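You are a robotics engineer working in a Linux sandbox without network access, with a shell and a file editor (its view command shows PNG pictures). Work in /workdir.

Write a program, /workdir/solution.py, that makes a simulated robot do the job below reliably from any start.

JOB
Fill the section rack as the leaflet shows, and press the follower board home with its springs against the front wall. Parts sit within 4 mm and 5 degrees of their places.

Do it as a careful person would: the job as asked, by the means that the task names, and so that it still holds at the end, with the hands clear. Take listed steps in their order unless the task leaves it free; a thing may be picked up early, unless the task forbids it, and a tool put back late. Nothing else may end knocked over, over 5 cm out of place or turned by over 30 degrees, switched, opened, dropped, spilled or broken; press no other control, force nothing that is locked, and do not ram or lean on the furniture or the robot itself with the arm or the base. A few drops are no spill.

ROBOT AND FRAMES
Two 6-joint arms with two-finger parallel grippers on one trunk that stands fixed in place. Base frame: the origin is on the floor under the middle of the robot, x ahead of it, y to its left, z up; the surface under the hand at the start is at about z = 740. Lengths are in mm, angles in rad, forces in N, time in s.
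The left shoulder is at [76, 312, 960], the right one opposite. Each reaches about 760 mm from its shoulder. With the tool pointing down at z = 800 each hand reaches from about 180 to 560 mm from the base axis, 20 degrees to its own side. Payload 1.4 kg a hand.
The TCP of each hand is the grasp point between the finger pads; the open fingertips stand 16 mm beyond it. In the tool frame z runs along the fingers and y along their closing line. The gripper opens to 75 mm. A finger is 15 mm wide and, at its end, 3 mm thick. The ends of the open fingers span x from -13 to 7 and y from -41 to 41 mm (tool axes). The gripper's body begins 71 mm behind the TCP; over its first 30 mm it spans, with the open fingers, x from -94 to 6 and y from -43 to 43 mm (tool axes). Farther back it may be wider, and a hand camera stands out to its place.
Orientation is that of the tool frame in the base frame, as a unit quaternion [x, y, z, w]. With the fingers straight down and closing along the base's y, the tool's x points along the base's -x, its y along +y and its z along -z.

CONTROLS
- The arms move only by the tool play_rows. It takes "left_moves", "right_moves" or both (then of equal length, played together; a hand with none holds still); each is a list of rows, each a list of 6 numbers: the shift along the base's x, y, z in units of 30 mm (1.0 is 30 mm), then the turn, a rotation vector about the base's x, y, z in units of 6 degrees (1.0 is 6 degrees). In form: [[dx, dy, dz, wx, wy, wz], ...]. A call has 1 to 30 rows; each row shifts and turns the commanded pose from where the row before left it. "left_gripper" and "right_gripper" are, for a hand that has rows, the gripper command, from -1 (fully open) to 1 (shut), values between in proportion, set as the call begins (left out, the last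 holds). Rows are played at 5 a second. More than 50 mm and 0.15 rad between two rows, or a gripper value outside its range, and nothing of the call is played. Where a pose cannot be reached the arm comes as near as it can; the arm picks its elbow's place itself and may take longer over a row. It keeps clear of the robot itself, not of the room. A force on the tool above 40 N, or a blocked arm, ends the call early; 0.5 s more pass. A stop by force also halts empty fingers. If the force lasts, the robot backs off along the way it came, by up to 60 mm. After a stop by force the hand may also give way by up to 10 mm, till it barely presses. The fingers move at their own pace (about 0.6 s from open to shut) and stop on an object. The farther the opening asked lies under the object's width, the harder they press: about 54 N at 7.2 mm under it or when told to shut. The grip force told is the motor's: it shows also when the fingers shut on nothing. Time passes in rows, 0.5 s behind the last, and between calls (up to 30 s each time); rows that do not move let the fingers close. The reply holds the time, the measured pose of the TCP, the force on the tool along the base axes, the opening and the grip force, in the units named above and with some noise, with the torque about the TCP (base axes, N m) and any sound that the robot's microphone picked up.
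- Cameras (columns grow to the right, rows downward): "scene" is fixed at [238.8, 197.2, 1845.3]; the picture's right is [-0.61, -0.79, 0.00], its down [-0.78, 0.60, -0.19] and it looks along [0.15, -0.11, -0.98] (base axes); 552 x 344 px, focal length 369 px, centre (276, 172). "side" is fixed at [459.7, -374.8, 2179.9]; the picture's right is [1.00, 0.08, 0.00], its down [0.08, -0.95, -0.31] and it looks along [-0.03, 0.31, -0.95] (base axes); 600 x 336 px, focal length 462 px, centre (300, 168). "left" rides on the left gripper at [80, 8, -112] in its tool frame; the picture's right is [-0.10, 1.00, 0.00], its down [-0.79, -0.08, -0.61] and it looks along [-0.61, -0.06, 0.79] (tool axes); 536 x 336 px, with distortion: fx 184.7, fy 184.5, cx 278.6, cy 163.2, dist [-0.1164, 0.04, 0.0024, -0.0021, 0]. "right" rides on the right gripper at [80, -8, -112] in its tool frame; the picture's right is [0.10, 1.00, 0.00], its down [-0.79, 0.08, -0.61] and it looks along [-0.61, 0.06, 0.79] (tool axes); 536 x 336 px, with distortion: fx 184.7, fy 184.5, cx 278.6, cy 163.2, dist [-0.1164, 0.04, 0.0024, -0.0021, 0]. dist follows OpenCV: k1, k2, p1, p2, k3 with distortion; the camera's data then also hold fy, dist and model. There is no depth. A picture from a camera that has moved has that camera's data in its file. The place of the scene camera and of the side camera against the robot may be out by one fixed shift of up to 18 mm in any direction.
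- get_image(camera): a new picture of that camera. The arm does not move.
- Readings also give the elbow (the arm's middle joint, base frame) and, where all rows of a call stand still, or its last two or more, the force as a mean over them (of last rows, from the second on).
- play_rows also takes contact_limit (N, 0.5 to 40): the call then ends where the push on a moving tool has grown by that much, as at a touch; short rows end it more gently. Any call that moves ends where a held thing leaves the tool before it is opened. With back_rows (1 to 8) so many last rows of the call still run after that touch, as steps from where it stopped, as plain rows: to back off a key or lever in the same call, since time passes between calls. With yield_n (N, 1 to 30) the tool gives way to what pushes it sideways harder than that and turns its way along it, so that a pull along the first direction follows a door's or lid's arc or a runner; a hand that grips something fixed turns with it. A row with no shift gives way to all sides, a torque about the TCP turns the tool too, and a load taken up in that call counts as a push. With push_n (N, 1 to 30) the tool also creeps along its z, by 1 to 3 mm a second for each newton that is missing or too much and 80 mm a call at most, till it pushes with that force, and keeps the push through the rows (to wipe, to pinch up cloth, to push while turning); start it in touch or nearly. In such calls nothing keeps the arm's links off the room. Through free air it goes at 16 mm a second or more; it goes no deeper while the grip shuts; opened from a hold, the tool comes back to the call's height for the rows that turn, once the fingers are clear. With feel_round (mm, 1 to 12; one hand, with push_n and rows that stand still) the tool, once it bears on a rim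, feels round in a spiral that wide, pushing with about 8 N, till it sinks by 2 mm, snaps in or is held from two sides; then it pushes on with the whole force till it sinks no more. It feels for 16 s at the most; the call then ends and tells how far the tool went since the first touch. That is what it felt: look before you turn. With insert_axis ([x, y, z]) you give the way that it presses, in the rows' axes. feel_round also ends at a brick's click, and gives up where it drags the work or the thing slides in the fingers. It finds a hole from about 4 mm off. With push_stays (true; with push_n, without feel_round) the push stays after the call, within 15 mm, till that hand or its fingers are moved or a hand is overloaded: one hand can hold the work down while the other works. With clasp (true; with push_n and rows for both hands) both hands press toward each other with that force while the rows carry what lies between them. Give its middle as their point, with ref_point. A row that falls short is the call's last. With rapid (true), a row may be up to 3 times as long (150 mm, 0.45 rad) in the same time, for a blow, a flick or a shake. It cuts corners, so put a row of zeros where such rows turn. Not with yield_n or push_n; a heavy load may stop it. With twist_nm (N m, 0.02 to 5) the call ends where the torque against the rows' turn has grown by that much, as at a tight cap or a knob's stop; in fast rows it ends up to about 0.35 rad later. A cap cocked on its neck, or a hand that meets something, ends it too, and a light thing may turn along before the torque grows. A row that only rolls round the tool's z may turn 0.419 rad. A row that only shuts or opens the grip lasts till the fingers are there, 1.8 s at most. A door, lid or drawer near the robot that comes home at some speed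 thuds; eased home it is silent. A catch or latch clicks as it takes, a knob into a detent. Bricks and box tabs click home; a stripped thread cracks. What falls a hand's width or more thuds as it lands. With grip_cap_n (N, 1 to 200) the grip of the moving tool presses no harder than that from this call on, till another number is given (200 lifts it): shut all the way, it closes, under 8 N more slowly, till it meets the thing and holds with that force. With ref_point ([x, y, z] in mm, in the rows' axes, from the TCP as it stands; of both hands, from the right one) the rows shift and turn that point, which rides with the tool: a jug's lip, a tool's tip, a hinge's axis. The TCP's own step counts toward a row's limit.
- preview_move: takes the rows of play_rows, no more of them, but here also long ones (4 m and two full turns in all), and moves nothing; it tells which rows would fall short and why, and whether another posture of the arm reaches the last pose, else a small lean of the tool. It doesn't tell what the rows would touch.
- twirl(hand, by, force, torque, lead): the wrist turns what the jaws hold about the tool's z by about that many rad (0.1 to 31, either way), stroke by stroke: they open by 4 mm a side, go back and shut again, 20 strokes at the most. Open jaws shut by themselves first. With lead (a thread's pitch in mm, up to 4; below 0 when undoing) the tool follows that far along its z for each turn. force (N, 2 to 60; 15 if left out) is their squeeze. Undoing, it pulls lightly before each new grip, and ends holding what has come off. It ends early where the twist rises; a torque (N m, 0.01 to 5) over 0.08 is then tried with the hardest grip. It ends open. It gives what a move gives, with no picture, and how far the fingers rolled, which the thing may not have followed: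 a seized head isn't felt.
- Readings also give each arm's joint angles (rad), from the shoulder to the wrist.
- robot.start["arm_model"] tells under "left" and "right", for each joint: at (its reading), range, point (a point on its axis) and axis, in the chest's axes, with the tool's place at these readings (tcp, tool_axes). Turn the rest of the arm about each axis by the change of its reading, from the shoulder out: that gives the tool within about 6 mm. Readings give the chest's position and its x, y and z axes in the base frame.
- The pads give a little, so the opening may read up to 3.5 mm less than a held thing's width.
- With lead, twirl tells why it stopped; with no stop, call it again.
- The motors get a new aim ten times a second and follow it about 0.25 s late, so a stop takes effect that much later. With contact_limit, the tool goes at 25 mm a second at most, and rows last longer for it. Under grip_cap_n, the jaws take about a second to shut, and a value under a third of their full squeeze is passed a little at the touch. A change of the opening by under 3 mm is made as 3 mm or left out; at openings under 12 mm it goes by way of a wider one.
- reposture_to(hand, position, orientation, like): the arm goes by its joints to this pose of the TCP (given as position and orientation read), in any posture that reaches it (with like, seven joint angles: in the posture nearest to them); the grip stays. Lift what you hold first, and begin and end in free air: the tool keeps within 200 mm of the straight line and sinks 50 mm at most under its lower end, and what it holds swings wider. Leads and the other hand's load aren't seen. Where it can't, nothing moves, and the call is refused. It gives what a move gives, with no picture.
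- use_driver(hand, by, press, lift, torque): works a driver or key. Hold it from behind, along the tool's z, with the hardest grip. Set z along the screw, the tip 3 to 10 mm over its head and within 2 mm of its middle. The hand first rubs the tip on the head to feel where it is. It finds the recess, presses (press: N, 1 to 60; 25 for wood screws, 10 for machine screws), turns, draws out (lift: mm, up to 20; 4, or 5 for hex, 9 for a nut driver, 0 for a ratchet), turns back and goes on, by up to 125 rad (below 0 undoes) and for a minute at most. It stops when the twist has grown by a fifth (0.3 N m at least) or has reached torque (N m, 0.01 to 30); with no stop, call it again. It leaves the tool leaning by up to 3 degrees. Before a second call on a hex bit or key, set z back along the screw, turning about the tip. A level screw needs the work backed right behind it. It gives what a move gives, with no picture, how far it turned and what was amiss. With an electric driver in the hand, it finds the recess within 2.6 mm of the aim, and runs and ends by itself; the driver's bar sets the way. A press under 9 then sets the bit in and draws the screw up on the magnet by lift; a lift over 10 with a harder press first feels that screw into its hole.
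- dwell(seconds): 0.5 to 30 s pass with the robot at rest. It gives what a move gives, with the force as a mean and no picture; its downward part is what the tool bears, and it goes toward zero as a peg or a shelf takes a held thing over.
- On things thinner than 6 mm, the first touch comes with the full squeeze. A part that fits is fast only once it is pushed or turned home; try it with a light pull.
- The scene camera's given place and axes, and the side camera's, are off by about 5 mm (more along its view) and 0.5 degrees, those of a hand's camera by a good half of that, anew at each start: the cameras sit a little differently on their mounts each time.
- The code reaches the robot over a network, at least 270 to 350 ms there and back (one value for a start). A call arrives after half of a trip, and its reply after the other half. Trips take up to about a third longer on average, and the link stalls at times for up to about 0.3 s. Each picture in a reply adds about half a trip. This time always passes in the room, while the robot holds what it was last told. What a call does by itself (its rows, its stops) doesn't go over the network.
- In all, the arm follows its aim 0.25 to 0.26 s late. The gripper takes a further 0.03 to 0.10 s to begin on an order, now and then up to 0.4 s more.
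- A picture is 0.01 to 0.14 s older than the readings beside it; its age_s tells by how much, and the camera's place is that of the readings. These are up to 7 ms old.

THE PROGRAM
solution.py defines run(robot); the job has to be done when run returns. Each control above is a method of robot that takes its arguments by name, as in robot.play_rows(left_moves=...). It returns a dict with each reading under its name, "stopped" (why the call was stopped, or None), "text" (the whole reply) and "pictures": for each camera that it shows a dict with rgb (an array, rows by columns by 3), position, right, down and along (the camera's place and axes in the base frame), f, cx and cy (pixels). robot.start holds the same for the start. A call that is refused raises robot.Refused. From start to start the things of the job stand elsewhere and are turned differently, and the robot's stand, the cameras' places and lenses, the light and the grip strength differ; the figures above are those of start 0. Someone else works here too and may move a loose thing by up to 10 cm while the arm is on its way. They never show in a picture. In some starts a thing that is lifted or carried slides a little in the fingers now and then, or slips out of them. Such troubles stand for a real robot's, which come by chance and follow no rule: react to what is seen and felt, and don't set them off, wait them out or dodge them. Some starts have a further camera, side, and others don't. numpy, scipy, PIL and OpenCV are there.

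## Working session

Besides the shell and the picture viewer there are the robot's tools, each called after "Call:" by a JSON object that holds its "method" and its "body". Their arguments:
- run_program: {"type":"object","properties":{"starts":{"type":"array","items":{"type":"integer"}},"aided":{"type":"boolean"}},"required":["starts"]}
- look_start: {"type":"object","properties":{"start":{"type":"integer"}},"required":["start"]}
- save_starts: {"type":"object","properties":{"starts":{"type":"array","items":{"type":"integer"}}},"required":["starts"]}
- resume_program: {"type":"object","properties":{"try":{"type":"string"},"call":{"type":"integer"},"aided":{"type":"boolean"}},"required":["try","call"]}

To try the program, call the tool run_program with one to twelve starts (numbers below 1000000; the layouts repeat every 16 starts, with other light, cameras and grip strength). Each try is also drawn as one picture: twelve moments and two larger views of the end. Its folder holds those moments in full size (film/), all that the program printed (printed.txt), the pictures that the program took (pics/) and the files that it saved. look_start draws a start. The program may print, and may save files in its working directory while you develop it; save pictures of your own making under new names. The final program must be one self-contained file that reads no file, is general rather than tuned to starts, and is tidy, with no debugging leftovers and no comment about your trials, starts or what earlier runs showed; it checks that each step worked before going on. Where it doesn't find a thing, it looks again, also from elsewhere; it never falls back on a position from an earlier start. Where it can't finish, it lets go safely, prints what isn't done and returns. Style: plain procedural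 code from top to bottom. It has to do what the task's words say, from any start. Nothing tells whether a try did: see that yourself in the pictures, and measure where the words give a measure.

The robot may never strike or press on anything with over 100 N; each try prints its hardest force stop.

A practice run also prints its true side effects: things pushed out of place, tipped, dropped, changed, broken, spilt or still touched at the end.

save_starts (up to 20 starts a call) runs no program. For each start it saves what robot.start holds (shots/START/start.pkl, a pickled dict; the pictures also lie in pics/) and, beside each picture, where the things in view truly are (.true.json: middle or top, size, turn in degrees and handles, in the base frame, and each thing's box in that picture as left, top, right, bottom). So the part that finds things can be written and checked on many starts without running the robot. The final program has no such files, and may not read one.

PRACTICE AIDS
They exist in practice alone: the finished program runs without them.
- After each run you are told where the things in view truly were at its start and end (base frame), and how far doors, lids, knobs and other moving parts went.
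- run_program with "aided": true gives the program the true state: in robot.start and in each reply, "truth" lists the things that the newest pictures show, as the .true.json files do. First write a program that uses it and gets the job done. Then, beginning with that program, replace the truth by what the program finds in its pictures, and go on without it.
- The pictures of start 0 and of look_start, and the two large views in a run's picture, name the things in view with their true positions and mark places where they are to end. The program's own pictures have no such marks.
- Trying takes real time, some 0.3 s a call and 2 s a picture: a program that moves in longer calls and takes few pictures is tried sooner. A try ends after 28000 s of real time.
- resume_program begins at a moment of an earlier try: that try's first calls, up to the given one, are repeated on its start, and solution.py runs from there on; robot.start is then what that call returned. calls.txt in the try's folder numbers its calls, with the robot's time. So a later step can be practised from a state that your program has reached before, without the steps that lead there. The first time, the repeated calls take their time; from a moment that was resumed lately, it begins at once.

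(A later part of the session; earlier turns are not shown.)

```bash
cd /workdir && cat src/80_job.py src/dbg.py build.sh core.py ed.py summ.py retr.py
```

```text
# ---------------------------------------------------------------- the job

# The left camera's places and what it looks at; the right one's are their mirror images.
LOOKOUTS = (((220, 380, 1100), (420, 400, 800)), ((170, 300, 1090), (290, 150, 790)), ((230, 200, 1110), (430, 20, 830)),
            ((330, 280, 1060), (450, 20, 830)), ((330, 480, 1060), (460, 280, 800)), ((230, 520, 1070), (430, 500, 800)),
            ((340, 170, 1050), (560, 220, 800)), ((300, 240, 1060), (450, 430, 790)), ((210, 150, 1070), (310, 330, 790)))


def survey(W, stray):
    """Views of the whole table by the free hands, from places that stray from the lookouts by up to so much."""
    views = []
    for hand in free_hands(W):
        set_grip(W, hand, 75)
        for lookout in LOOKOUTS:
            eye, target = (np.array(lookout) + W['random'].uniform(-stray, stray, (2, 3)) * [1, 1, 0]) * [1, SIDE[hand], 1]
            if is_in_reach(W, hand, aim(W, hand, eye, target)):
                travel(W, hand, aim(W, hand, eye, target), CEILING + 32)
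                views.append(snap(W, hand))
        park(W, hand)
    return views


def note_table(W):
    """The stands stay where the boards were found, and the table reaches at least as far as things stand on it."""
    W['stands'] = [('stand', t['pose']) for t in loose(W) if t['kind'] != 'section']
    feet = np.concatenate([apply(M, foot_points(kind))[:, :2] for kind, M in solids_but(W, None) + W['stands']])
    W['table'] = feet.min(0), np.minimum(feet.max(0), (rack_of(W)['pose'][0, 3] + 90, np.inf))


def take_stock(W):
    """Find the rack and, if both hands are free, the loose parts."""
    views = []
    for stray in (0, 30, 45):
        views += survey(W, stray)
        found = find_rack_again(W, views) if W['things'] else find_rack(W, views)
        if found and (len(free_hands(W)) < 2 or find_parts(W, views)):
            break
    need(found, 'the rack is not to be found')
    if 'table' not in W:
        note_table(W)


def bring_rack_near(W):
    """Drag the rack to where the arms are sure of its far places; sections in its way are moved aside first."""
    for _ in range(6):
        way = best_rack_move(W)
        if way is None:
            return
        swept, blockers = in_the_way(W, way['goal'])
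        if blockers:
            aside = best_move(W, blockers, swept)
            need(aside, 'there is no room to bring the rack nearer')
            move(W, aside)
        else:
            drag(W, way)


def pick_up(W, kind, places):
    """Pick up a part for one of the places. A section that can't be held well for them is first stood elsewhere."""
    rack = rack_of(W)['pose']
    if kind == 'section' and not loose(W, kind):
        way = best_righting(W)
        need(way, 'a section is missing or cannot be stood up')
        move(W, way)
    things = loose(W, kind)
    need(things, f'a {kind} is missing')
    least, hand, grasp = easiest_hold(W, rack, kind, places)
    way = best_way_in(W, things, places)
    for _ in range(3 * (kind == 'section')):
        if way and way['cost'] < least + 5:
            break
        aside = best_move(W, things, [], (hand, grasp))
        if not aside and not way:
            aside = best_move(W, things, [], (other(hand), grasp))
        if aside:
            move(W, aside)
            way = best_way_in(W, things, places)
    if way:
        goal = rack @ arrival(W, way['hand'], kind, way['goal'])
    else:
        way = best_offer(W, things[0], places) if kind == 'follower' else None
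        need(way, f'no {kind} can be brought to its place')
        goal = way['goal']
    make_room(W, way, goal)
    grab(W, way)
    lift(W, way)


def fetch(W, kind, places):
    """Get a part into a hand that can bring it to one of the places. Returns the part and its place."""
    if len(free_hands(W)) == 2:
        pick_up(W, kind, places)
    thing = next(t for t in W['things'] if t['hand'])
    if kind != 'section' and best_place(W, thing, places)[0] == np.inf:
        way = best_takeover(W, thing, thing['hand'], inverse(thing['pose']), places)
        if way:
            hand_over(W, way)
    return thing, best_place(W, thing, places)[1]


def fill_rack(W):
    if placed(W) and len(free_hands(W)) == 2:
        for hand in HANDS:
            watch(W, hand, [tool_of(W, other(hand))])
        seat_parts(W)
    for kind, places in STEPS:
        while open_places(W, places):
            insert(W, *fetch(W, kind, open_places(W, places)))
            seat_parts(W)


def clear_hands(W):
    """Let go of all but a part that is still safely carried, and draw the hands back."""
    for hand in HANDS:
        thing = held_by(W, hand)
        if thing and thing['place'] is not None:
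            let_go(W, hand, thing['width'] + 5, rack_of(W)['pose'] @ thing['place'], PLAY[thing['kind']])
        elif thing and not is_gripping(W, hand, thing['width']):
            forget(W, [thing])
        elif not thing and W['reading'][hand + '_grasp_force'] > 5:
            set_grip(W, hand, W['opening'][hand] + 8)
        M = tool_of(W, hand)
        if hand in free_hands(W) and M[2, 3] < ceiling_for(W, hand, M) + 20 and is_in_reach(W, hand, M @ shift(z=-40)):
            back_off(W, hand)
    for hand in sorted(HANDS, key=lambda hand: -SIDE[hand] * tool_of(W, hand)[1, 3]):
        park(W, hand)
        anchor(W, hand)


def put_back(W, kinds):
    for thing in [t for t in W['things'] if t['hand'] and t['kind'] in kinds]:
        set_down(W, thing, thing['home'])


def put_back_by_touch(W):
    """Lower what is still held until it bears on something, at the spot that it came from, and let it go."""
    for hand in set(HANDS) - set(free_hands(W)):
        thing = held_by(W, hand)
        travel(W, hand, true_tool(hand, W['cal'][hand], way_down(W, thing, thing['home'])[0]))
        read(W, W['robot'].play_rows(**{hand + '_moves': [[0, 0, -0.2, 0, 0, 0]] * 25}, contact_limit=15))
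        W['command'][hand] = forward(hand, W['joints'][hand])
        let_go(W, hand, 75, thing['home'], standing(thing['kind'], 10, 5))


def work(W):
    """Returns whether the job is done. It is given up when several fresh looks in a row bring it no further."""
    progress = []
    while progress.count(len(placed(W))) < 4:
        progress.append(len(placed(W)))
        try:
            clear_hands(W)
            take_stock(W)
            put_back(W, ['section'])
            bring_rack_near(W)
            fill_rack(W)
            return True
        except (Trouble, W['robot'].Refused) as trouble:
            print(f'Taking a fresh look, since {trouble}.')
    return False


def run(robot):
    W = new_world(robot)
    done = work(W)
    for attempt in range(4):
        try:
            if attempt > 1:
                put_back_by_touch(W)
            clear_hands(W)
            put_back(W, COUNT)
            clear_hands(W)
            break
        except (Trouble, robot.Refused) as trouble:
            print(f'The hands are not clear yet, since {trouble}.')
    if not done:
        missing = [kind for kind, places in STEPS for _ in open_places(W, places)]
        print('Not done:', f"still to go in: {', '.join(missing)}." if missing else 'the follower is not pressed home.')

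# ---- development helpers
import pickle, copy, time, builtins, os, traceback
np.set_printoptions(suppress=True, linewidth=200, precision=2)
LOG = []
KINDS = {'section rack': 'rack', 'comb section': 'section', 'separator': 'separator', 'sprung follower board': 'follower'}
OFFLINE = os.environ.get('OFFLINE') == '1'
if not OFFLINE:
    OUT = open('out.txt', 'w', buffering=1)
    def say(*a, **k): builtins.print(*a, file=OUT, **k)
    def print(*a, **k): say('PRINT', *a); builtins.print(*a, **k)
else:
    say = builtins.print
def freeze(W):
    return copy.deepcopy({k: v for k, v in W.items() if k not in ('robot', 'reading', 'views')})
def save_log():
    pickle.dump(LOG, open('log.pkl', 'wb'))
def truth_things(truth):
    out = []
    for t in truth:
        if t['name'] in KINDS and abs(t['centre'][1]) < 650:
            M = shift(t['centre'][0], t['centre'][1], t['foot_top_z'][0]) @ turn(z=t['yaw'])
            if KINDS[t['name']] == 'follower': M = M @ shift(y=5.6)
            out.append((KINDS[t['name']], M))
    return out
def overlay(W, view, k=2):
    im = np.clip(view['rgb'][..., ::-1] * (220 / np.percentile(view['rgb'], 97)), 0, 255).astype(np.uint8)
    im = cv2.resize(im, None, fx=k, fy=k, interpolation=cv2.INTER_CUBIC)
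    if not W['things']: return im
    uv, n, style, J, owner, edge = edge_points(W, view, W['things'], np.zeros(len(W['cov'])))
    for u, o in zip((uv + .5) * k - .5, owner):
        cv2.circle(im, (int(round(u[0])), int(round(u[1]))), 1, (0, 0, 255) if W['things'][o]['hand'] else (0, 200, 0), -1)
    return im
def show(M):
    return '%s %s' % (np.round(M[:3, 3], 1), np.round(Rotation.from_matrix(M[:3, :3]).as_euler('ZYX', degrees=True), 1))
def showv(M):
    v = untwist(M); return '%s %s' % (np.round(v[:3], 1), np.round(np.degrees(v[3:]), 1))
def showcal(W, h):
    c = W['cal'][h]; return '%s dq %s sag %s base %s mount %s %s' % (h[0], np.degrees(c[OFFSET]).round(1), np.degrees(c[SAG]).round(1), c[BASE].round(1), c[MOUNT][:3].round(1), np.degrees(c[MOUNT][3:]).round(1))
def centre_of(W, t): return apply(pose_of(W, t), [[0, 0, HEIGHT[t['kind']] / 2]])[0]
def truth_rel(W, t):
    T = W.get('truth')
    try:
        r = [x for x in T if x['name'] == 'section rack'][0]
        c = centre_of(W, t); x = min((x for x in T if KINDS.get(x['name']) == t['kind']), key=lambda x: np.linalg.norm(np.subtract(x['centre'], c)))
    except Exception: return ''
    R = shift(*r['centre'][:2], TABLE) @ turn(z=r['yaw'])
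    return 'T %s tilt %s foot %.0f R %.0f %.0f %.0f' % (apply(inverse(R), [x['centre']])[0].round(1), x['tilt'], x['foot_top_z'][0] - TABLE, *r['centre'][:2], r['yaw'])
def est_rel(W, t):
    M = in_rack(W, t); z = foot_heights(W, t)
    N = M @ turn(z=180 * (M[0, 0] < 0))
    return 'c %s z %.1f..%.1f rot %s' % (apply(M, [[0, 0, HEIGHT[t['kind']] / 2]])[0].round(1), z.min(), z.max(), np.degrees(untwist(N)[3:]).round(1))
def save_state(W, name):
    pickle.dump(freeze(W), open(name + '.pkl', 'wb')); say('STATE', name, 't', W['reading']['t'], 'calls', CALLS[0])
def load_state(robot, f):
    W = pickle.load(open(f, 'rb')); W['robot'] = Counted(robot); read(W, robot.start); return W
CALLS = [0]; NPIC = [0]; VIEWS = []; NSTATE = [0]
class Counted:
    def __init__(s, r): s.r = r; s.start = r.start; s.Refused = r.Refused
    def __getattr__(s, n):
        f = getattr(s.r, n)
        def g(*a, **k):
            CALLS[0] += 1
            r = f(*a, **k)
            if n == 'get_image': s.truth = r.get('truth') or []
            else:
                L = [l for l in r.get('text', '').split('\n') if l and not l.startswith(('t:', 'left_', 'right_', 'chest', 'truth', 'truly'))]
                if r.get('stopped') or any('reach' in l or 'ound' in l or 'heard' in l for l in L): say('  !!', n, r.get('stopped'), [l[:300] for l in L], [np.degrees(np.delete(r[h + '_joint angles'], 2)).round() for h in HANDS if h + '_moves' in k])
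            return r
        return g
def wrap(name):
    def deco(f):
        inner = globals()[name]
        globals()[name] = lambda *a, **k: f(inner, *a, **k)
    return deco
def caller(): return [f.name for f in traceback.extract_stack() if f.name not in ('<lambda>', '_', 'caller', 'seen_heights')][-1]
def verdict(robot):
    T = []
    for c in ('scene', 'left', 'right'): T += [t for t in robot.get_image(camera=c).get('truth') or [] if t not in T]
    r = [x for x in T if x['name'] == 'section rack']
    if not r: return
    R = inverse(shift(*r[0]['centre'][:2], TABLE) @ turn(z=r[0]['yaw'])); worst = []
    for kind, places in STEPS:
        for M in places:
            want = apply(M, [(0, -4.5 * (kind == 'follower'), HEIGHT[kind] / 2)])[0]
            c = [(np.linalg.norm(apply(R, [x['centre']])[0] - want), min(x['tilt'], 180 - x['tilt']), abs((x['yaw'] - r[0]['yaw'] + 90) % 180 - 90)) for x in T if KINDS.get(x['name']) == kind]
            worst.append(min(c) if c else (999, 0, 0))
    say('VERDICT', np.max(worst, 0).round(1), [round(w[0]) for w in worst])
if not OFFLINE:
    @wrap('new_world')
    def _(f, robot):
        W = f(robot); W['robot'] = Counted(robot); return W
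    @wrap('snap')
    def _(f, W, hand):
        v = f(W, hand); VIEWS.append(v)
        W['truth'] = (W.get('truth', []) if len(VIEWS) > 1 else []) + W['robot'].truth
        return v
    @wrap('look')
    def _(f, W, hands, *wanted, **kw):
        VIEWS.clear(); before = freeze(W); NPIC[0] += 1; who = caller()
        try: f(W, hands, *wanted, **kw)
        finally:
            LOG.append(dict(kind='look', n=NPIC[0], before=before, wanted=[W['things'].index(t) for t in wanted], views=[{k: x for k, x in v.items() if k not in ('image', 'slopes')} for v in VIEWS], truth=W.get('truth')))
            pickle.dump(LOG.pop(), open('look_%03d.pkl' % NPIC[0], 'wb'))
            cv2.imwrite('ov_%03d.jpg' % NPIC[0], np.vstack([overlay(W, v) for v in VIEWS]))
            t = wanted[-1]
            say('  %3d %-9s %s' % (NPIC[0], who[:9], '/'.join('%d' % (100 * t['seen'][1]) + '(%d)' % t['seen'][0] * (t['seen'][0] < 30) for t in wanted)), est_rel(W, t) if t['kind'] != 'rack' else show(t['pose']), truth_rel(W, t))
    @wrap('take_stock')
    def _(f, W):
        VIEWS.clear(); before = freeze(W); NSTATE[0] += 1
        try: f(W)
        finally:
            pickle.dump((before, [{k: x for k, x in v.items() if k not in ('image', 'slopes')} for v in VIEWS], W.get('truth')), open('stock_%d.pkl' % NSTATE[0], 'wb'))
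            say('stock', len(VIEWS), 'views', ' '.join('%s(%.0f,%.0f,%.0f)' % (t['kind'][:3], *t['pose'][:2, 3], yaw_of(t['pose'])) for t in W['things'] if t['place'] is None))
            for h in HANDS: say('  ', showcal(W, h))
        save_state(W, 's%d' % NSTATE[0])
    @wrap('grab')
    def _(f, W, way):
        t = way['thing']
        say('--', t['kind'], W['things'].index(t), 'at', t['pose'][:2, 3].round(), way['hand'], 'cost %.1f' % way['cost'], 'G', show(way['grasp']), '->', way.get('goal', np.eye(4))[:2, 3].round(), round(yaw_of(way.get('goal', np.eye(4)))), 't', W['reading']['t'])
        try: f(W, way)
        finally: say('      grip', W['opening'][way['hand']])
    @wrap('clear_hands')
    def _(f, W):
        NSTATE[0] += 1; save_state(W, 's%d' % NSTATE[0]); return f(W)
    @wrap('fetch')
    def _(f, W, *a):
        NSTATE[0] += 1; save_state(W, 's%d' % NSTATE[0]); return f(W, *a)
    @wrap('let_go')
    def _(f, W, hand, *a):
        say('      let go', est_rel(W, held_by(W, hand)), 'open %.0f' % a[0]); f(W, hand, *a)
    @wrap('line_up')
    def _(f, W, t, M, *a):
        f(W, t, M, *a); say('      lined    ', est_rel(W, t), 'q3 %.0f' % np.degrees(W['joints'][t['hand']][2]))
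    @wrap('need')
    def _(f, c, why):
        if not c: say('TROUBLE', why, 'in', '>'.join(x.name for x in traceback.extract_stack() if x.name not in ('<lambda>', '_') and x.name in globals()))
        f(c, why)
    @wrap('run')
    def _(f, robot):
        try: f(robot)
        except Exception: say(traceback.format_exc()[-900:]); builtins.print('CRASH')
        verdict(robot)
#!/bin/bash
# dev build: sources + helpers + the given run file
cat /workdir/src/[0-8]*.py /workdir/src/dbg.py "$@" > /workdir/solution.py
python3 -m py_compile /workdir/solution.py
import glob,os; os.environ["OFFLINE"]="1"
for _f in sorted(glob.glob('/workdir/src/[0-9]*.py'))+['/workdir/src/dbg.py']:
    exec(compile(open(_f).read(),_f,'exec'),globals())
from mont import mont
import json,sys
class FakeRobot:
    def __init__(s,start): s.start=start
def start_of(n): return pickle.load(open(f'/workdir/shots/{n}/start.pkl','rb'))
def truth_of(n): return truth_things(json.load(open(f'/workdir/shots/{n}/pics/000_side.true.json'))['things'])
def rundir(run): return sorted(glob.glob('/workdir/runs/%s'%run))[-1]
def look_of(run,n):
    """world, views, wanted and truth of a logged look"""
    e=pickle.load(open(rundir(run)+'/look_%03d.pkl'%n,'rb')); W=e['before']; W['truth']=e['truth']
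    return W,[dict(v,image=smoothed(v['rgb'])) for v in e['views']],[W['things'][k] for k in e['wanted']]
def stock_of(run,n=1):
    W,views,T=pickle.load(open(rundir(run)+'/stock_%d.pkl'%n,'rb'))
    return W,[dict(v,image=smoothed(v['rgb'])) for v in views],T
def state_of(run,n): return pickle.load(open(rundir(run)+'/s%d.pkl'%n,'rb'))
def rectify(W,v,M,x0,x1,y0,y1,k):
    xs,ys=np.meshgrid(np.arange(x0,x1,1/k),np.arange(y1,y0,-1/k))
    P=apply(inverse(eye_of(W,v))@M,np.c_[xs.ravel(),ys.ravel(),0*xs.ravel()])
    uv=project(v,P)[0].reshape(xs.shape+(2,)).astype(np.float32)
    return cv2.remap(v['rgb'][...,::-1],uv[...,0],uv[...,1],cv2.INTER_CUBIC)
def survey_of(n):
    W,views,T=pickle.load(open(glob.glob('/workdir/runs/01[78]_start%d/survey.pkl'%n)[0],'rb'))
    for v in views: v['image']=smoothed(v['rgb'])
    return W,views,truth_things(T)
def sub(p, old, new):
    p = '/workdir/src/' + p
    s = open(p).read()
    assert s.count(old) == 1, (p, old, s.count(old))
    open(p, 'w').write(s.replace(old, new))
def block(p, start, end, new):
    p = '/workdir/src/' + p
    s = open(p).read()
    a = s.index(start); b = s.index(end, a) if end else len(s)
    open(p, 'w').write(s[:a] + new + s[b:])
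import glob,sys,re
for f in sorted(glob.glob('/workdir/runs/%s*/out.txt'%sys.argv[1]),key=lambda f:int(re.search(r'start(\d+)',f).group(1))):
    s=open(f,errors='ignore').read(); n=int(re.search(r'start(\d+)',f).group(1)); B=s.split('\n-- ')[1:]
    def tag(b):
        k=b[:3]
        if 'insert' in b: return k+('%d'%(b.count('enter_rim') or (b.count('enter_sep')+1)//2))+'!'*('TROUBLE' in b)
        return '['+k+(' re' if '-> [0. 0.]' in b else '')+'!'*('TROUBLE' in b)+']'
    print(n,'L%d'%(n%16),' '.join(map(tag,B)).replace('1 ',' '),re.findall(r'VERDICT.*',s))
    for l in s.split('\n'):
        if l.startswith('TROUBLE') or 'Error' in l: print('     ',l[8:].replace('; the commanded pose is now the measured one','').replace('run>work>','')[:170])
import glob,sys,re
kind=sys.argv[2]; least=int(sys.argv[3])
for f in sorted(glob.glob('/workdir/runs/%s*/out.txt'%sys.argv[1])):
    s=open(f,errors='ignore').read(); B=s.split('\n-- ')[1:]
    for b in B:
        n=b.count('enter_rim') or (b.count('enter_sep')+1)//2
        if b.startswith(kind) and 'insert' in b and n>=least:
            print('=====',f.split('/')[-2])
            for l in b.split('\n')[:int(sys.argv[4])]:
                if 'lined' in l and len(sys.argv)<6 or 'grip' in l or 'STATE' in l or ' grab ' in l or ' lift ' in l: continue
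                print(re.sub(r' R \d+ .*','',l).replace('  ',' ')[:150])
```

```bash
cd /workdir && python3 summ.py 050; grep -n -B14 -A22 "fingers have missed" runs/050_start146/out.txt | cut -c1-220 | head -90
```

```text
144 L0 [sec] [rac] sep3 sep sep sec [sec!] sec sec sec sec sec sec [sec] sec [fol] fol1 ['VERDICT [1.2 0.  1. ] [0, 1, 0, 0, 1, 0, 1, 1, 1, 1, 1, 1]']
      the left arm stopped short: stopped in row 6 (left hand): the held thing left the tool in fill_rack>fetch>pick_up>lift>go_through>follow>play
145 L1 [sec] [rac] sep sep sep sec sec sec sec sec sec sec sec fol1 ['VERDICT [1.4 0.  0. ] [1, 0, 1, 1, 1, 1, 1, 1, 1, 1, 1, 1]']
146 L2 [rac] sep sep4 sep sec sec3 sec sec sec2 sec [sec!] sec [sec re!] ['VERDICT [386.2   0.   81. ] [0, 1, 0, 1, 1, 1, 2, 1, 1, 2, 51, 386]']
      the fingers have missed the section in fill_rack>fetch>pick_up>grab
      a section is missing or cannot be stood up in fill_rack>fetch>pick_up
      a section is missing or cannot be stood up in fill_rack>fetch>pick_up
      a section is missing or cannot be stood up in fill_rack>fetch>pick_up
      a section is missing or cannot be stood up in fill_rack>fetch>pick_up
      a section is missing or cannot be stood up in fill_rack>fetch>pick_up
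147 L3 [rac] sep sep sep sec3 sec sec sec sec sec3 sec sec fol1 ['VERDICT [1.9 0.  1. ] [1, 2, 2, 1, 1, 0, 1, 1, 1, 0, 0, 1]']
148 L4 [rac] sep sep sep sec sec sec sec sec sec sec sec fol1 ['VERDICT [1.9 0.  1. ] [1, 2, 1, 1, 1, 0, 2, 1, 1, 2, 2, 2]']
149 L5 sep sep sep sec sec sec sec2 sec sec sec [sec] sec fol1 ['VERDICT [1.8 0.  1. ] [1, 1, 0, 1, 1, 0, 1, 1, 1, 2, 1, 1]']
150 L6 sep sep sep sec sec sec sec sec sec sec [sec] sec fol1 ['VERDICT [1.8 0.  0. ] [1, 1, 2, 1, 1, 2, 1, 1, 1, 1, 1, 2]']
151 L7 [rac] [rac] sep sep sep sec [sec!] [sec] [rac] sec sec sec sec4 sec sec sec [sec re] [sec re] [sec re!] [sec re] fol1 ['VERDICT [1.9 0.  1. ] [2, 1, 1, 0, 0, 0, 1, 0, 1, 1, 1, 1]']
      the fingers have missed the section in fill_rack>fetch>pick_up>grab
      a section does not sit at its place in fill_rack>seat_parts
152 L8 [rac] sep2 sep sep sec sec sec sec sec sec sec sec fol1 ['VERDICT [1.5 0.  1. ] [1, 1, 0, 1, 1, 2, 1, 1, 1, 1, 1, 1]']
153 L9 [rac] sep sep2 sep sec sec sec [sec re] sec sec sec sec sec fol1 ['VERDICT [1.9 0.  1. ] [0, 0, 1, 1, 1, 1, 1, 0, 2, 2, 2, 2]']
154 L10 [rac] sep sep sep sec sec sec sec sec sec sec [sec re] sec fol1 ['VERDICT [1.4 0.  1. ] [0, 1, 1, 1, 1, 1, 1, 0, 1, 1, 0, 1]']
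155 L11 [sec] [sec] [rac] sep sep sep sec sec sec4 sec sec sec sec sec fol1 ['VERDICT [2.1 0.  1. ] [1, 1, 1, 1, 0, 1, 1, 1, 1, 1, 1, 2]']
132--- section 5 at [501. 264.] left cost 0.5 G [  0.3  -0.  105.5] [ -0. -15. 180.] -> [-54. -15.] 0 t 1259.8
133-   74 grab      83 c [-262.3   70.7   54. ] z -0.2..0.2 rot [ 0.4 -0.   5.9] T [-263.1   69.7   54. ] tilt 0 foot 0 R 387 17 -99
134-      grip 36.9
135-   75 lift      88(21) c [-261.    72.8   83.3] z 28.2..30.4 rot [ 0.7 -0.8  6.4] T [-262.6   72.8   83. ] tilt 0 foot 29 R 387 17 -99
136-   76 insert    79/64 c [-51.7 -17.7 187.1] z 128.4..138.2 rot [-0.5  5.   0.5] T [-50.8 -18.2 188. ] tilt 5 foot 129 R 387 17 -99
137-   77 line_up   81/70 c [-55.5 -15.1 179.3] z 119.8..131.5 rot [ 1.2  5.7 -0. ] T [-55.2 -15.8 180. ] tilt 6 foot 120 R 387 17 -99
138-      lined     c [-55.5 -15.1 179.3] z 119.8..131.5 rot [ 1.2  5.7 -0. ] q3 81
139-   78 enter_rim 83/70 c [-53.3 -18.3 158. ] z 102.8..105.2 rot [-0.7  0.9 -0.4] T [-52.8 -18.5 158. ] tilt 1 foot 103 R 387 17 -99
140-   79 enter_sec 82/66 c [-53.8 -15.6 140.7] z 86.5..86.9 rot [-0.2  0.1 -0.7] T [-54.2 -15.7 141. ] tilt 0 foot 87 R 387 17 -99
141-      let go c [-53.6 -16.   71. ] z 16.9..17.1 rot [-0.1  0.  -0.1] open 49
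142-   80 seat_part 79/82/85 c [-55.2 -16.1  60.1] z 5.8..6.4 rot [ 0.  -0.3 -0.1] T [-55.2 -15.8  60. ] tilt 0 foot 6 R 387 17 -99
143-STATE s12 t 1361.0 calls 586
144--- section 8 at [606. 271.] left cost 1.2 G [  7.1   0.  105.6] [180. -25. 180.] -> [-54. -66.] 180 t 1367.3
145-   81 grab      86 c [-287.   174.    54.2] z -0.1..0.5 rot [ 0.4 -0.  32.9] T [-286.6  173.3   54. ] tilt 0 foot 0 R 387 17 -99
146:TROUBLE the fingers have missed the section in run>work>fill_rack>fetch>pick_up>grab
147-      grip 42.3
148:PRINT Taking a fresh look, since the fingers have missed the section.
149-STATE s13 t 1395.5 calls 601
150-stock 54 views rac(389,17,-99) sec(621,-178,63) fol(474,-311,180)
151-   l dq [ 0.3  1.  -0.  -1.7 -0.7 -2. ] sag [0.7 0.1 0.1] base [-3.   2.  -0.8  0.  -0.  -0. ] mount [2.  2.8 3.8] [-0.1  0.1 -0.1]
152-   r dq [ 0.1  1.2  0.2  0.1  1.1 -1.6] sag [0.5 0.3 0. ] base [ 0.6  2.4  0.5 -0.  -0.   0. ] mount [-0.6  4.2 -6.3] [ 0.5  0.2 -0. ]
153-STATE s14 t 1722.0 calls 727
154-   82 seat_part 83/74/58 c [-54.6 -17.4  60.4] z 5.9..6.9 rot [-0.2 -0.5 -0.4] T [-55.2 -15.8  60. ] tilt 0 foot 6 R 387 17 -99
155-STATE s15 t 1756.3 calls 733
156--- section 10 at [ 621. -178.] right cost 2.7 G [  2.2  -0.7 102.8] [-174.3   29.5 -168.5] -> [-54. -66.] 180 t 1766.8
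157-   83 grab      76 c [154.3 261.7  54.1] z -0.1..0.2 rot [  0.3  -0.1 -18.8] T [155.  261.5  54. ] tilt 0 foot 0 R 387 17 -99
158-      grip 36.6
159-   84 lift      75 c [155.3 258.3  73. ] z 18.4..19.6 rot [  0.5   0.4 -19. ] T [155.3 259.5  74. ] tilt 0 foot 20 R 387 17 -99
160-   85 insert    83/75 c [-55.2 -74.5 191.1] z 128.8..147.0 rot [-7.  -6.6 -1.2] T [-56.  -74.7 192. ] tilt 10 foot 129 R 387 17 -99
161-   86 line_up   83/64 c [-54.8 -70.4 179.3] z 121.0..130.0 rot [ 0.4 -4.6  0.6] T [-56.8 -69.7 180. ] tilt 6 foot 121 R 387 17 -99
162-      lined     c [-56.7 -70.4 179.8] z 122.0..129.8 rot [ 0.2 -4.1 -0.1] q3 79
163-   87 enter_rim 82/63 c [-55.4 -71.7 157.5] z 102.7..104.2 rot [-0.2 -0.7 -0.1] T [-56.5 -71.7 158. ] tilt 2 foot 102 R 387 17 -99
164-   88 enter_sec 79/61 c [-53.9 -66.  140. ] z 85.5..86.5 rot [-0.4 -0.4  0.1] T [-55.4 -65.5 141. ] tilt 2 foot 85 R 387 17 -99
165-      let go c [-52.5 -65.9  66.1] z 11.4..12.9 rot [-0.2 -0.7 -0.1] open 43
166-   89 seat_part 81/89 c [-52.2 -74.8  59.8] z 5.3..6.3 rot [ 0.2 -0.4 -0.1] T [-53.9 -75.4  60. ] tilt 0 foot 6 R 387 17 -99
167--- section 10 at [324.  81.] left cost 0.0 G [  0.    0.  114.5] [ -0.   0. 180.] -> [0. 0.] 0 t 1852.6
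168-   90 grab      68 c [-52.1 -74.8  59.6] z 5.2..6.0 rot [ 0.2 -0.3 -0.1] T [-53.9 -75.4  60. ] tilt 0 foot 6 R 387 17 -99
169-      grip 36.9
170-   91 lift      87 c [-53.6 -73.8  85.2] z 30.3..32.0 rot [ 0.2 -0.8  0.3] T [-54.2 -73.4  87. ] tilt 0 foot 33 R 387 17 -99
```

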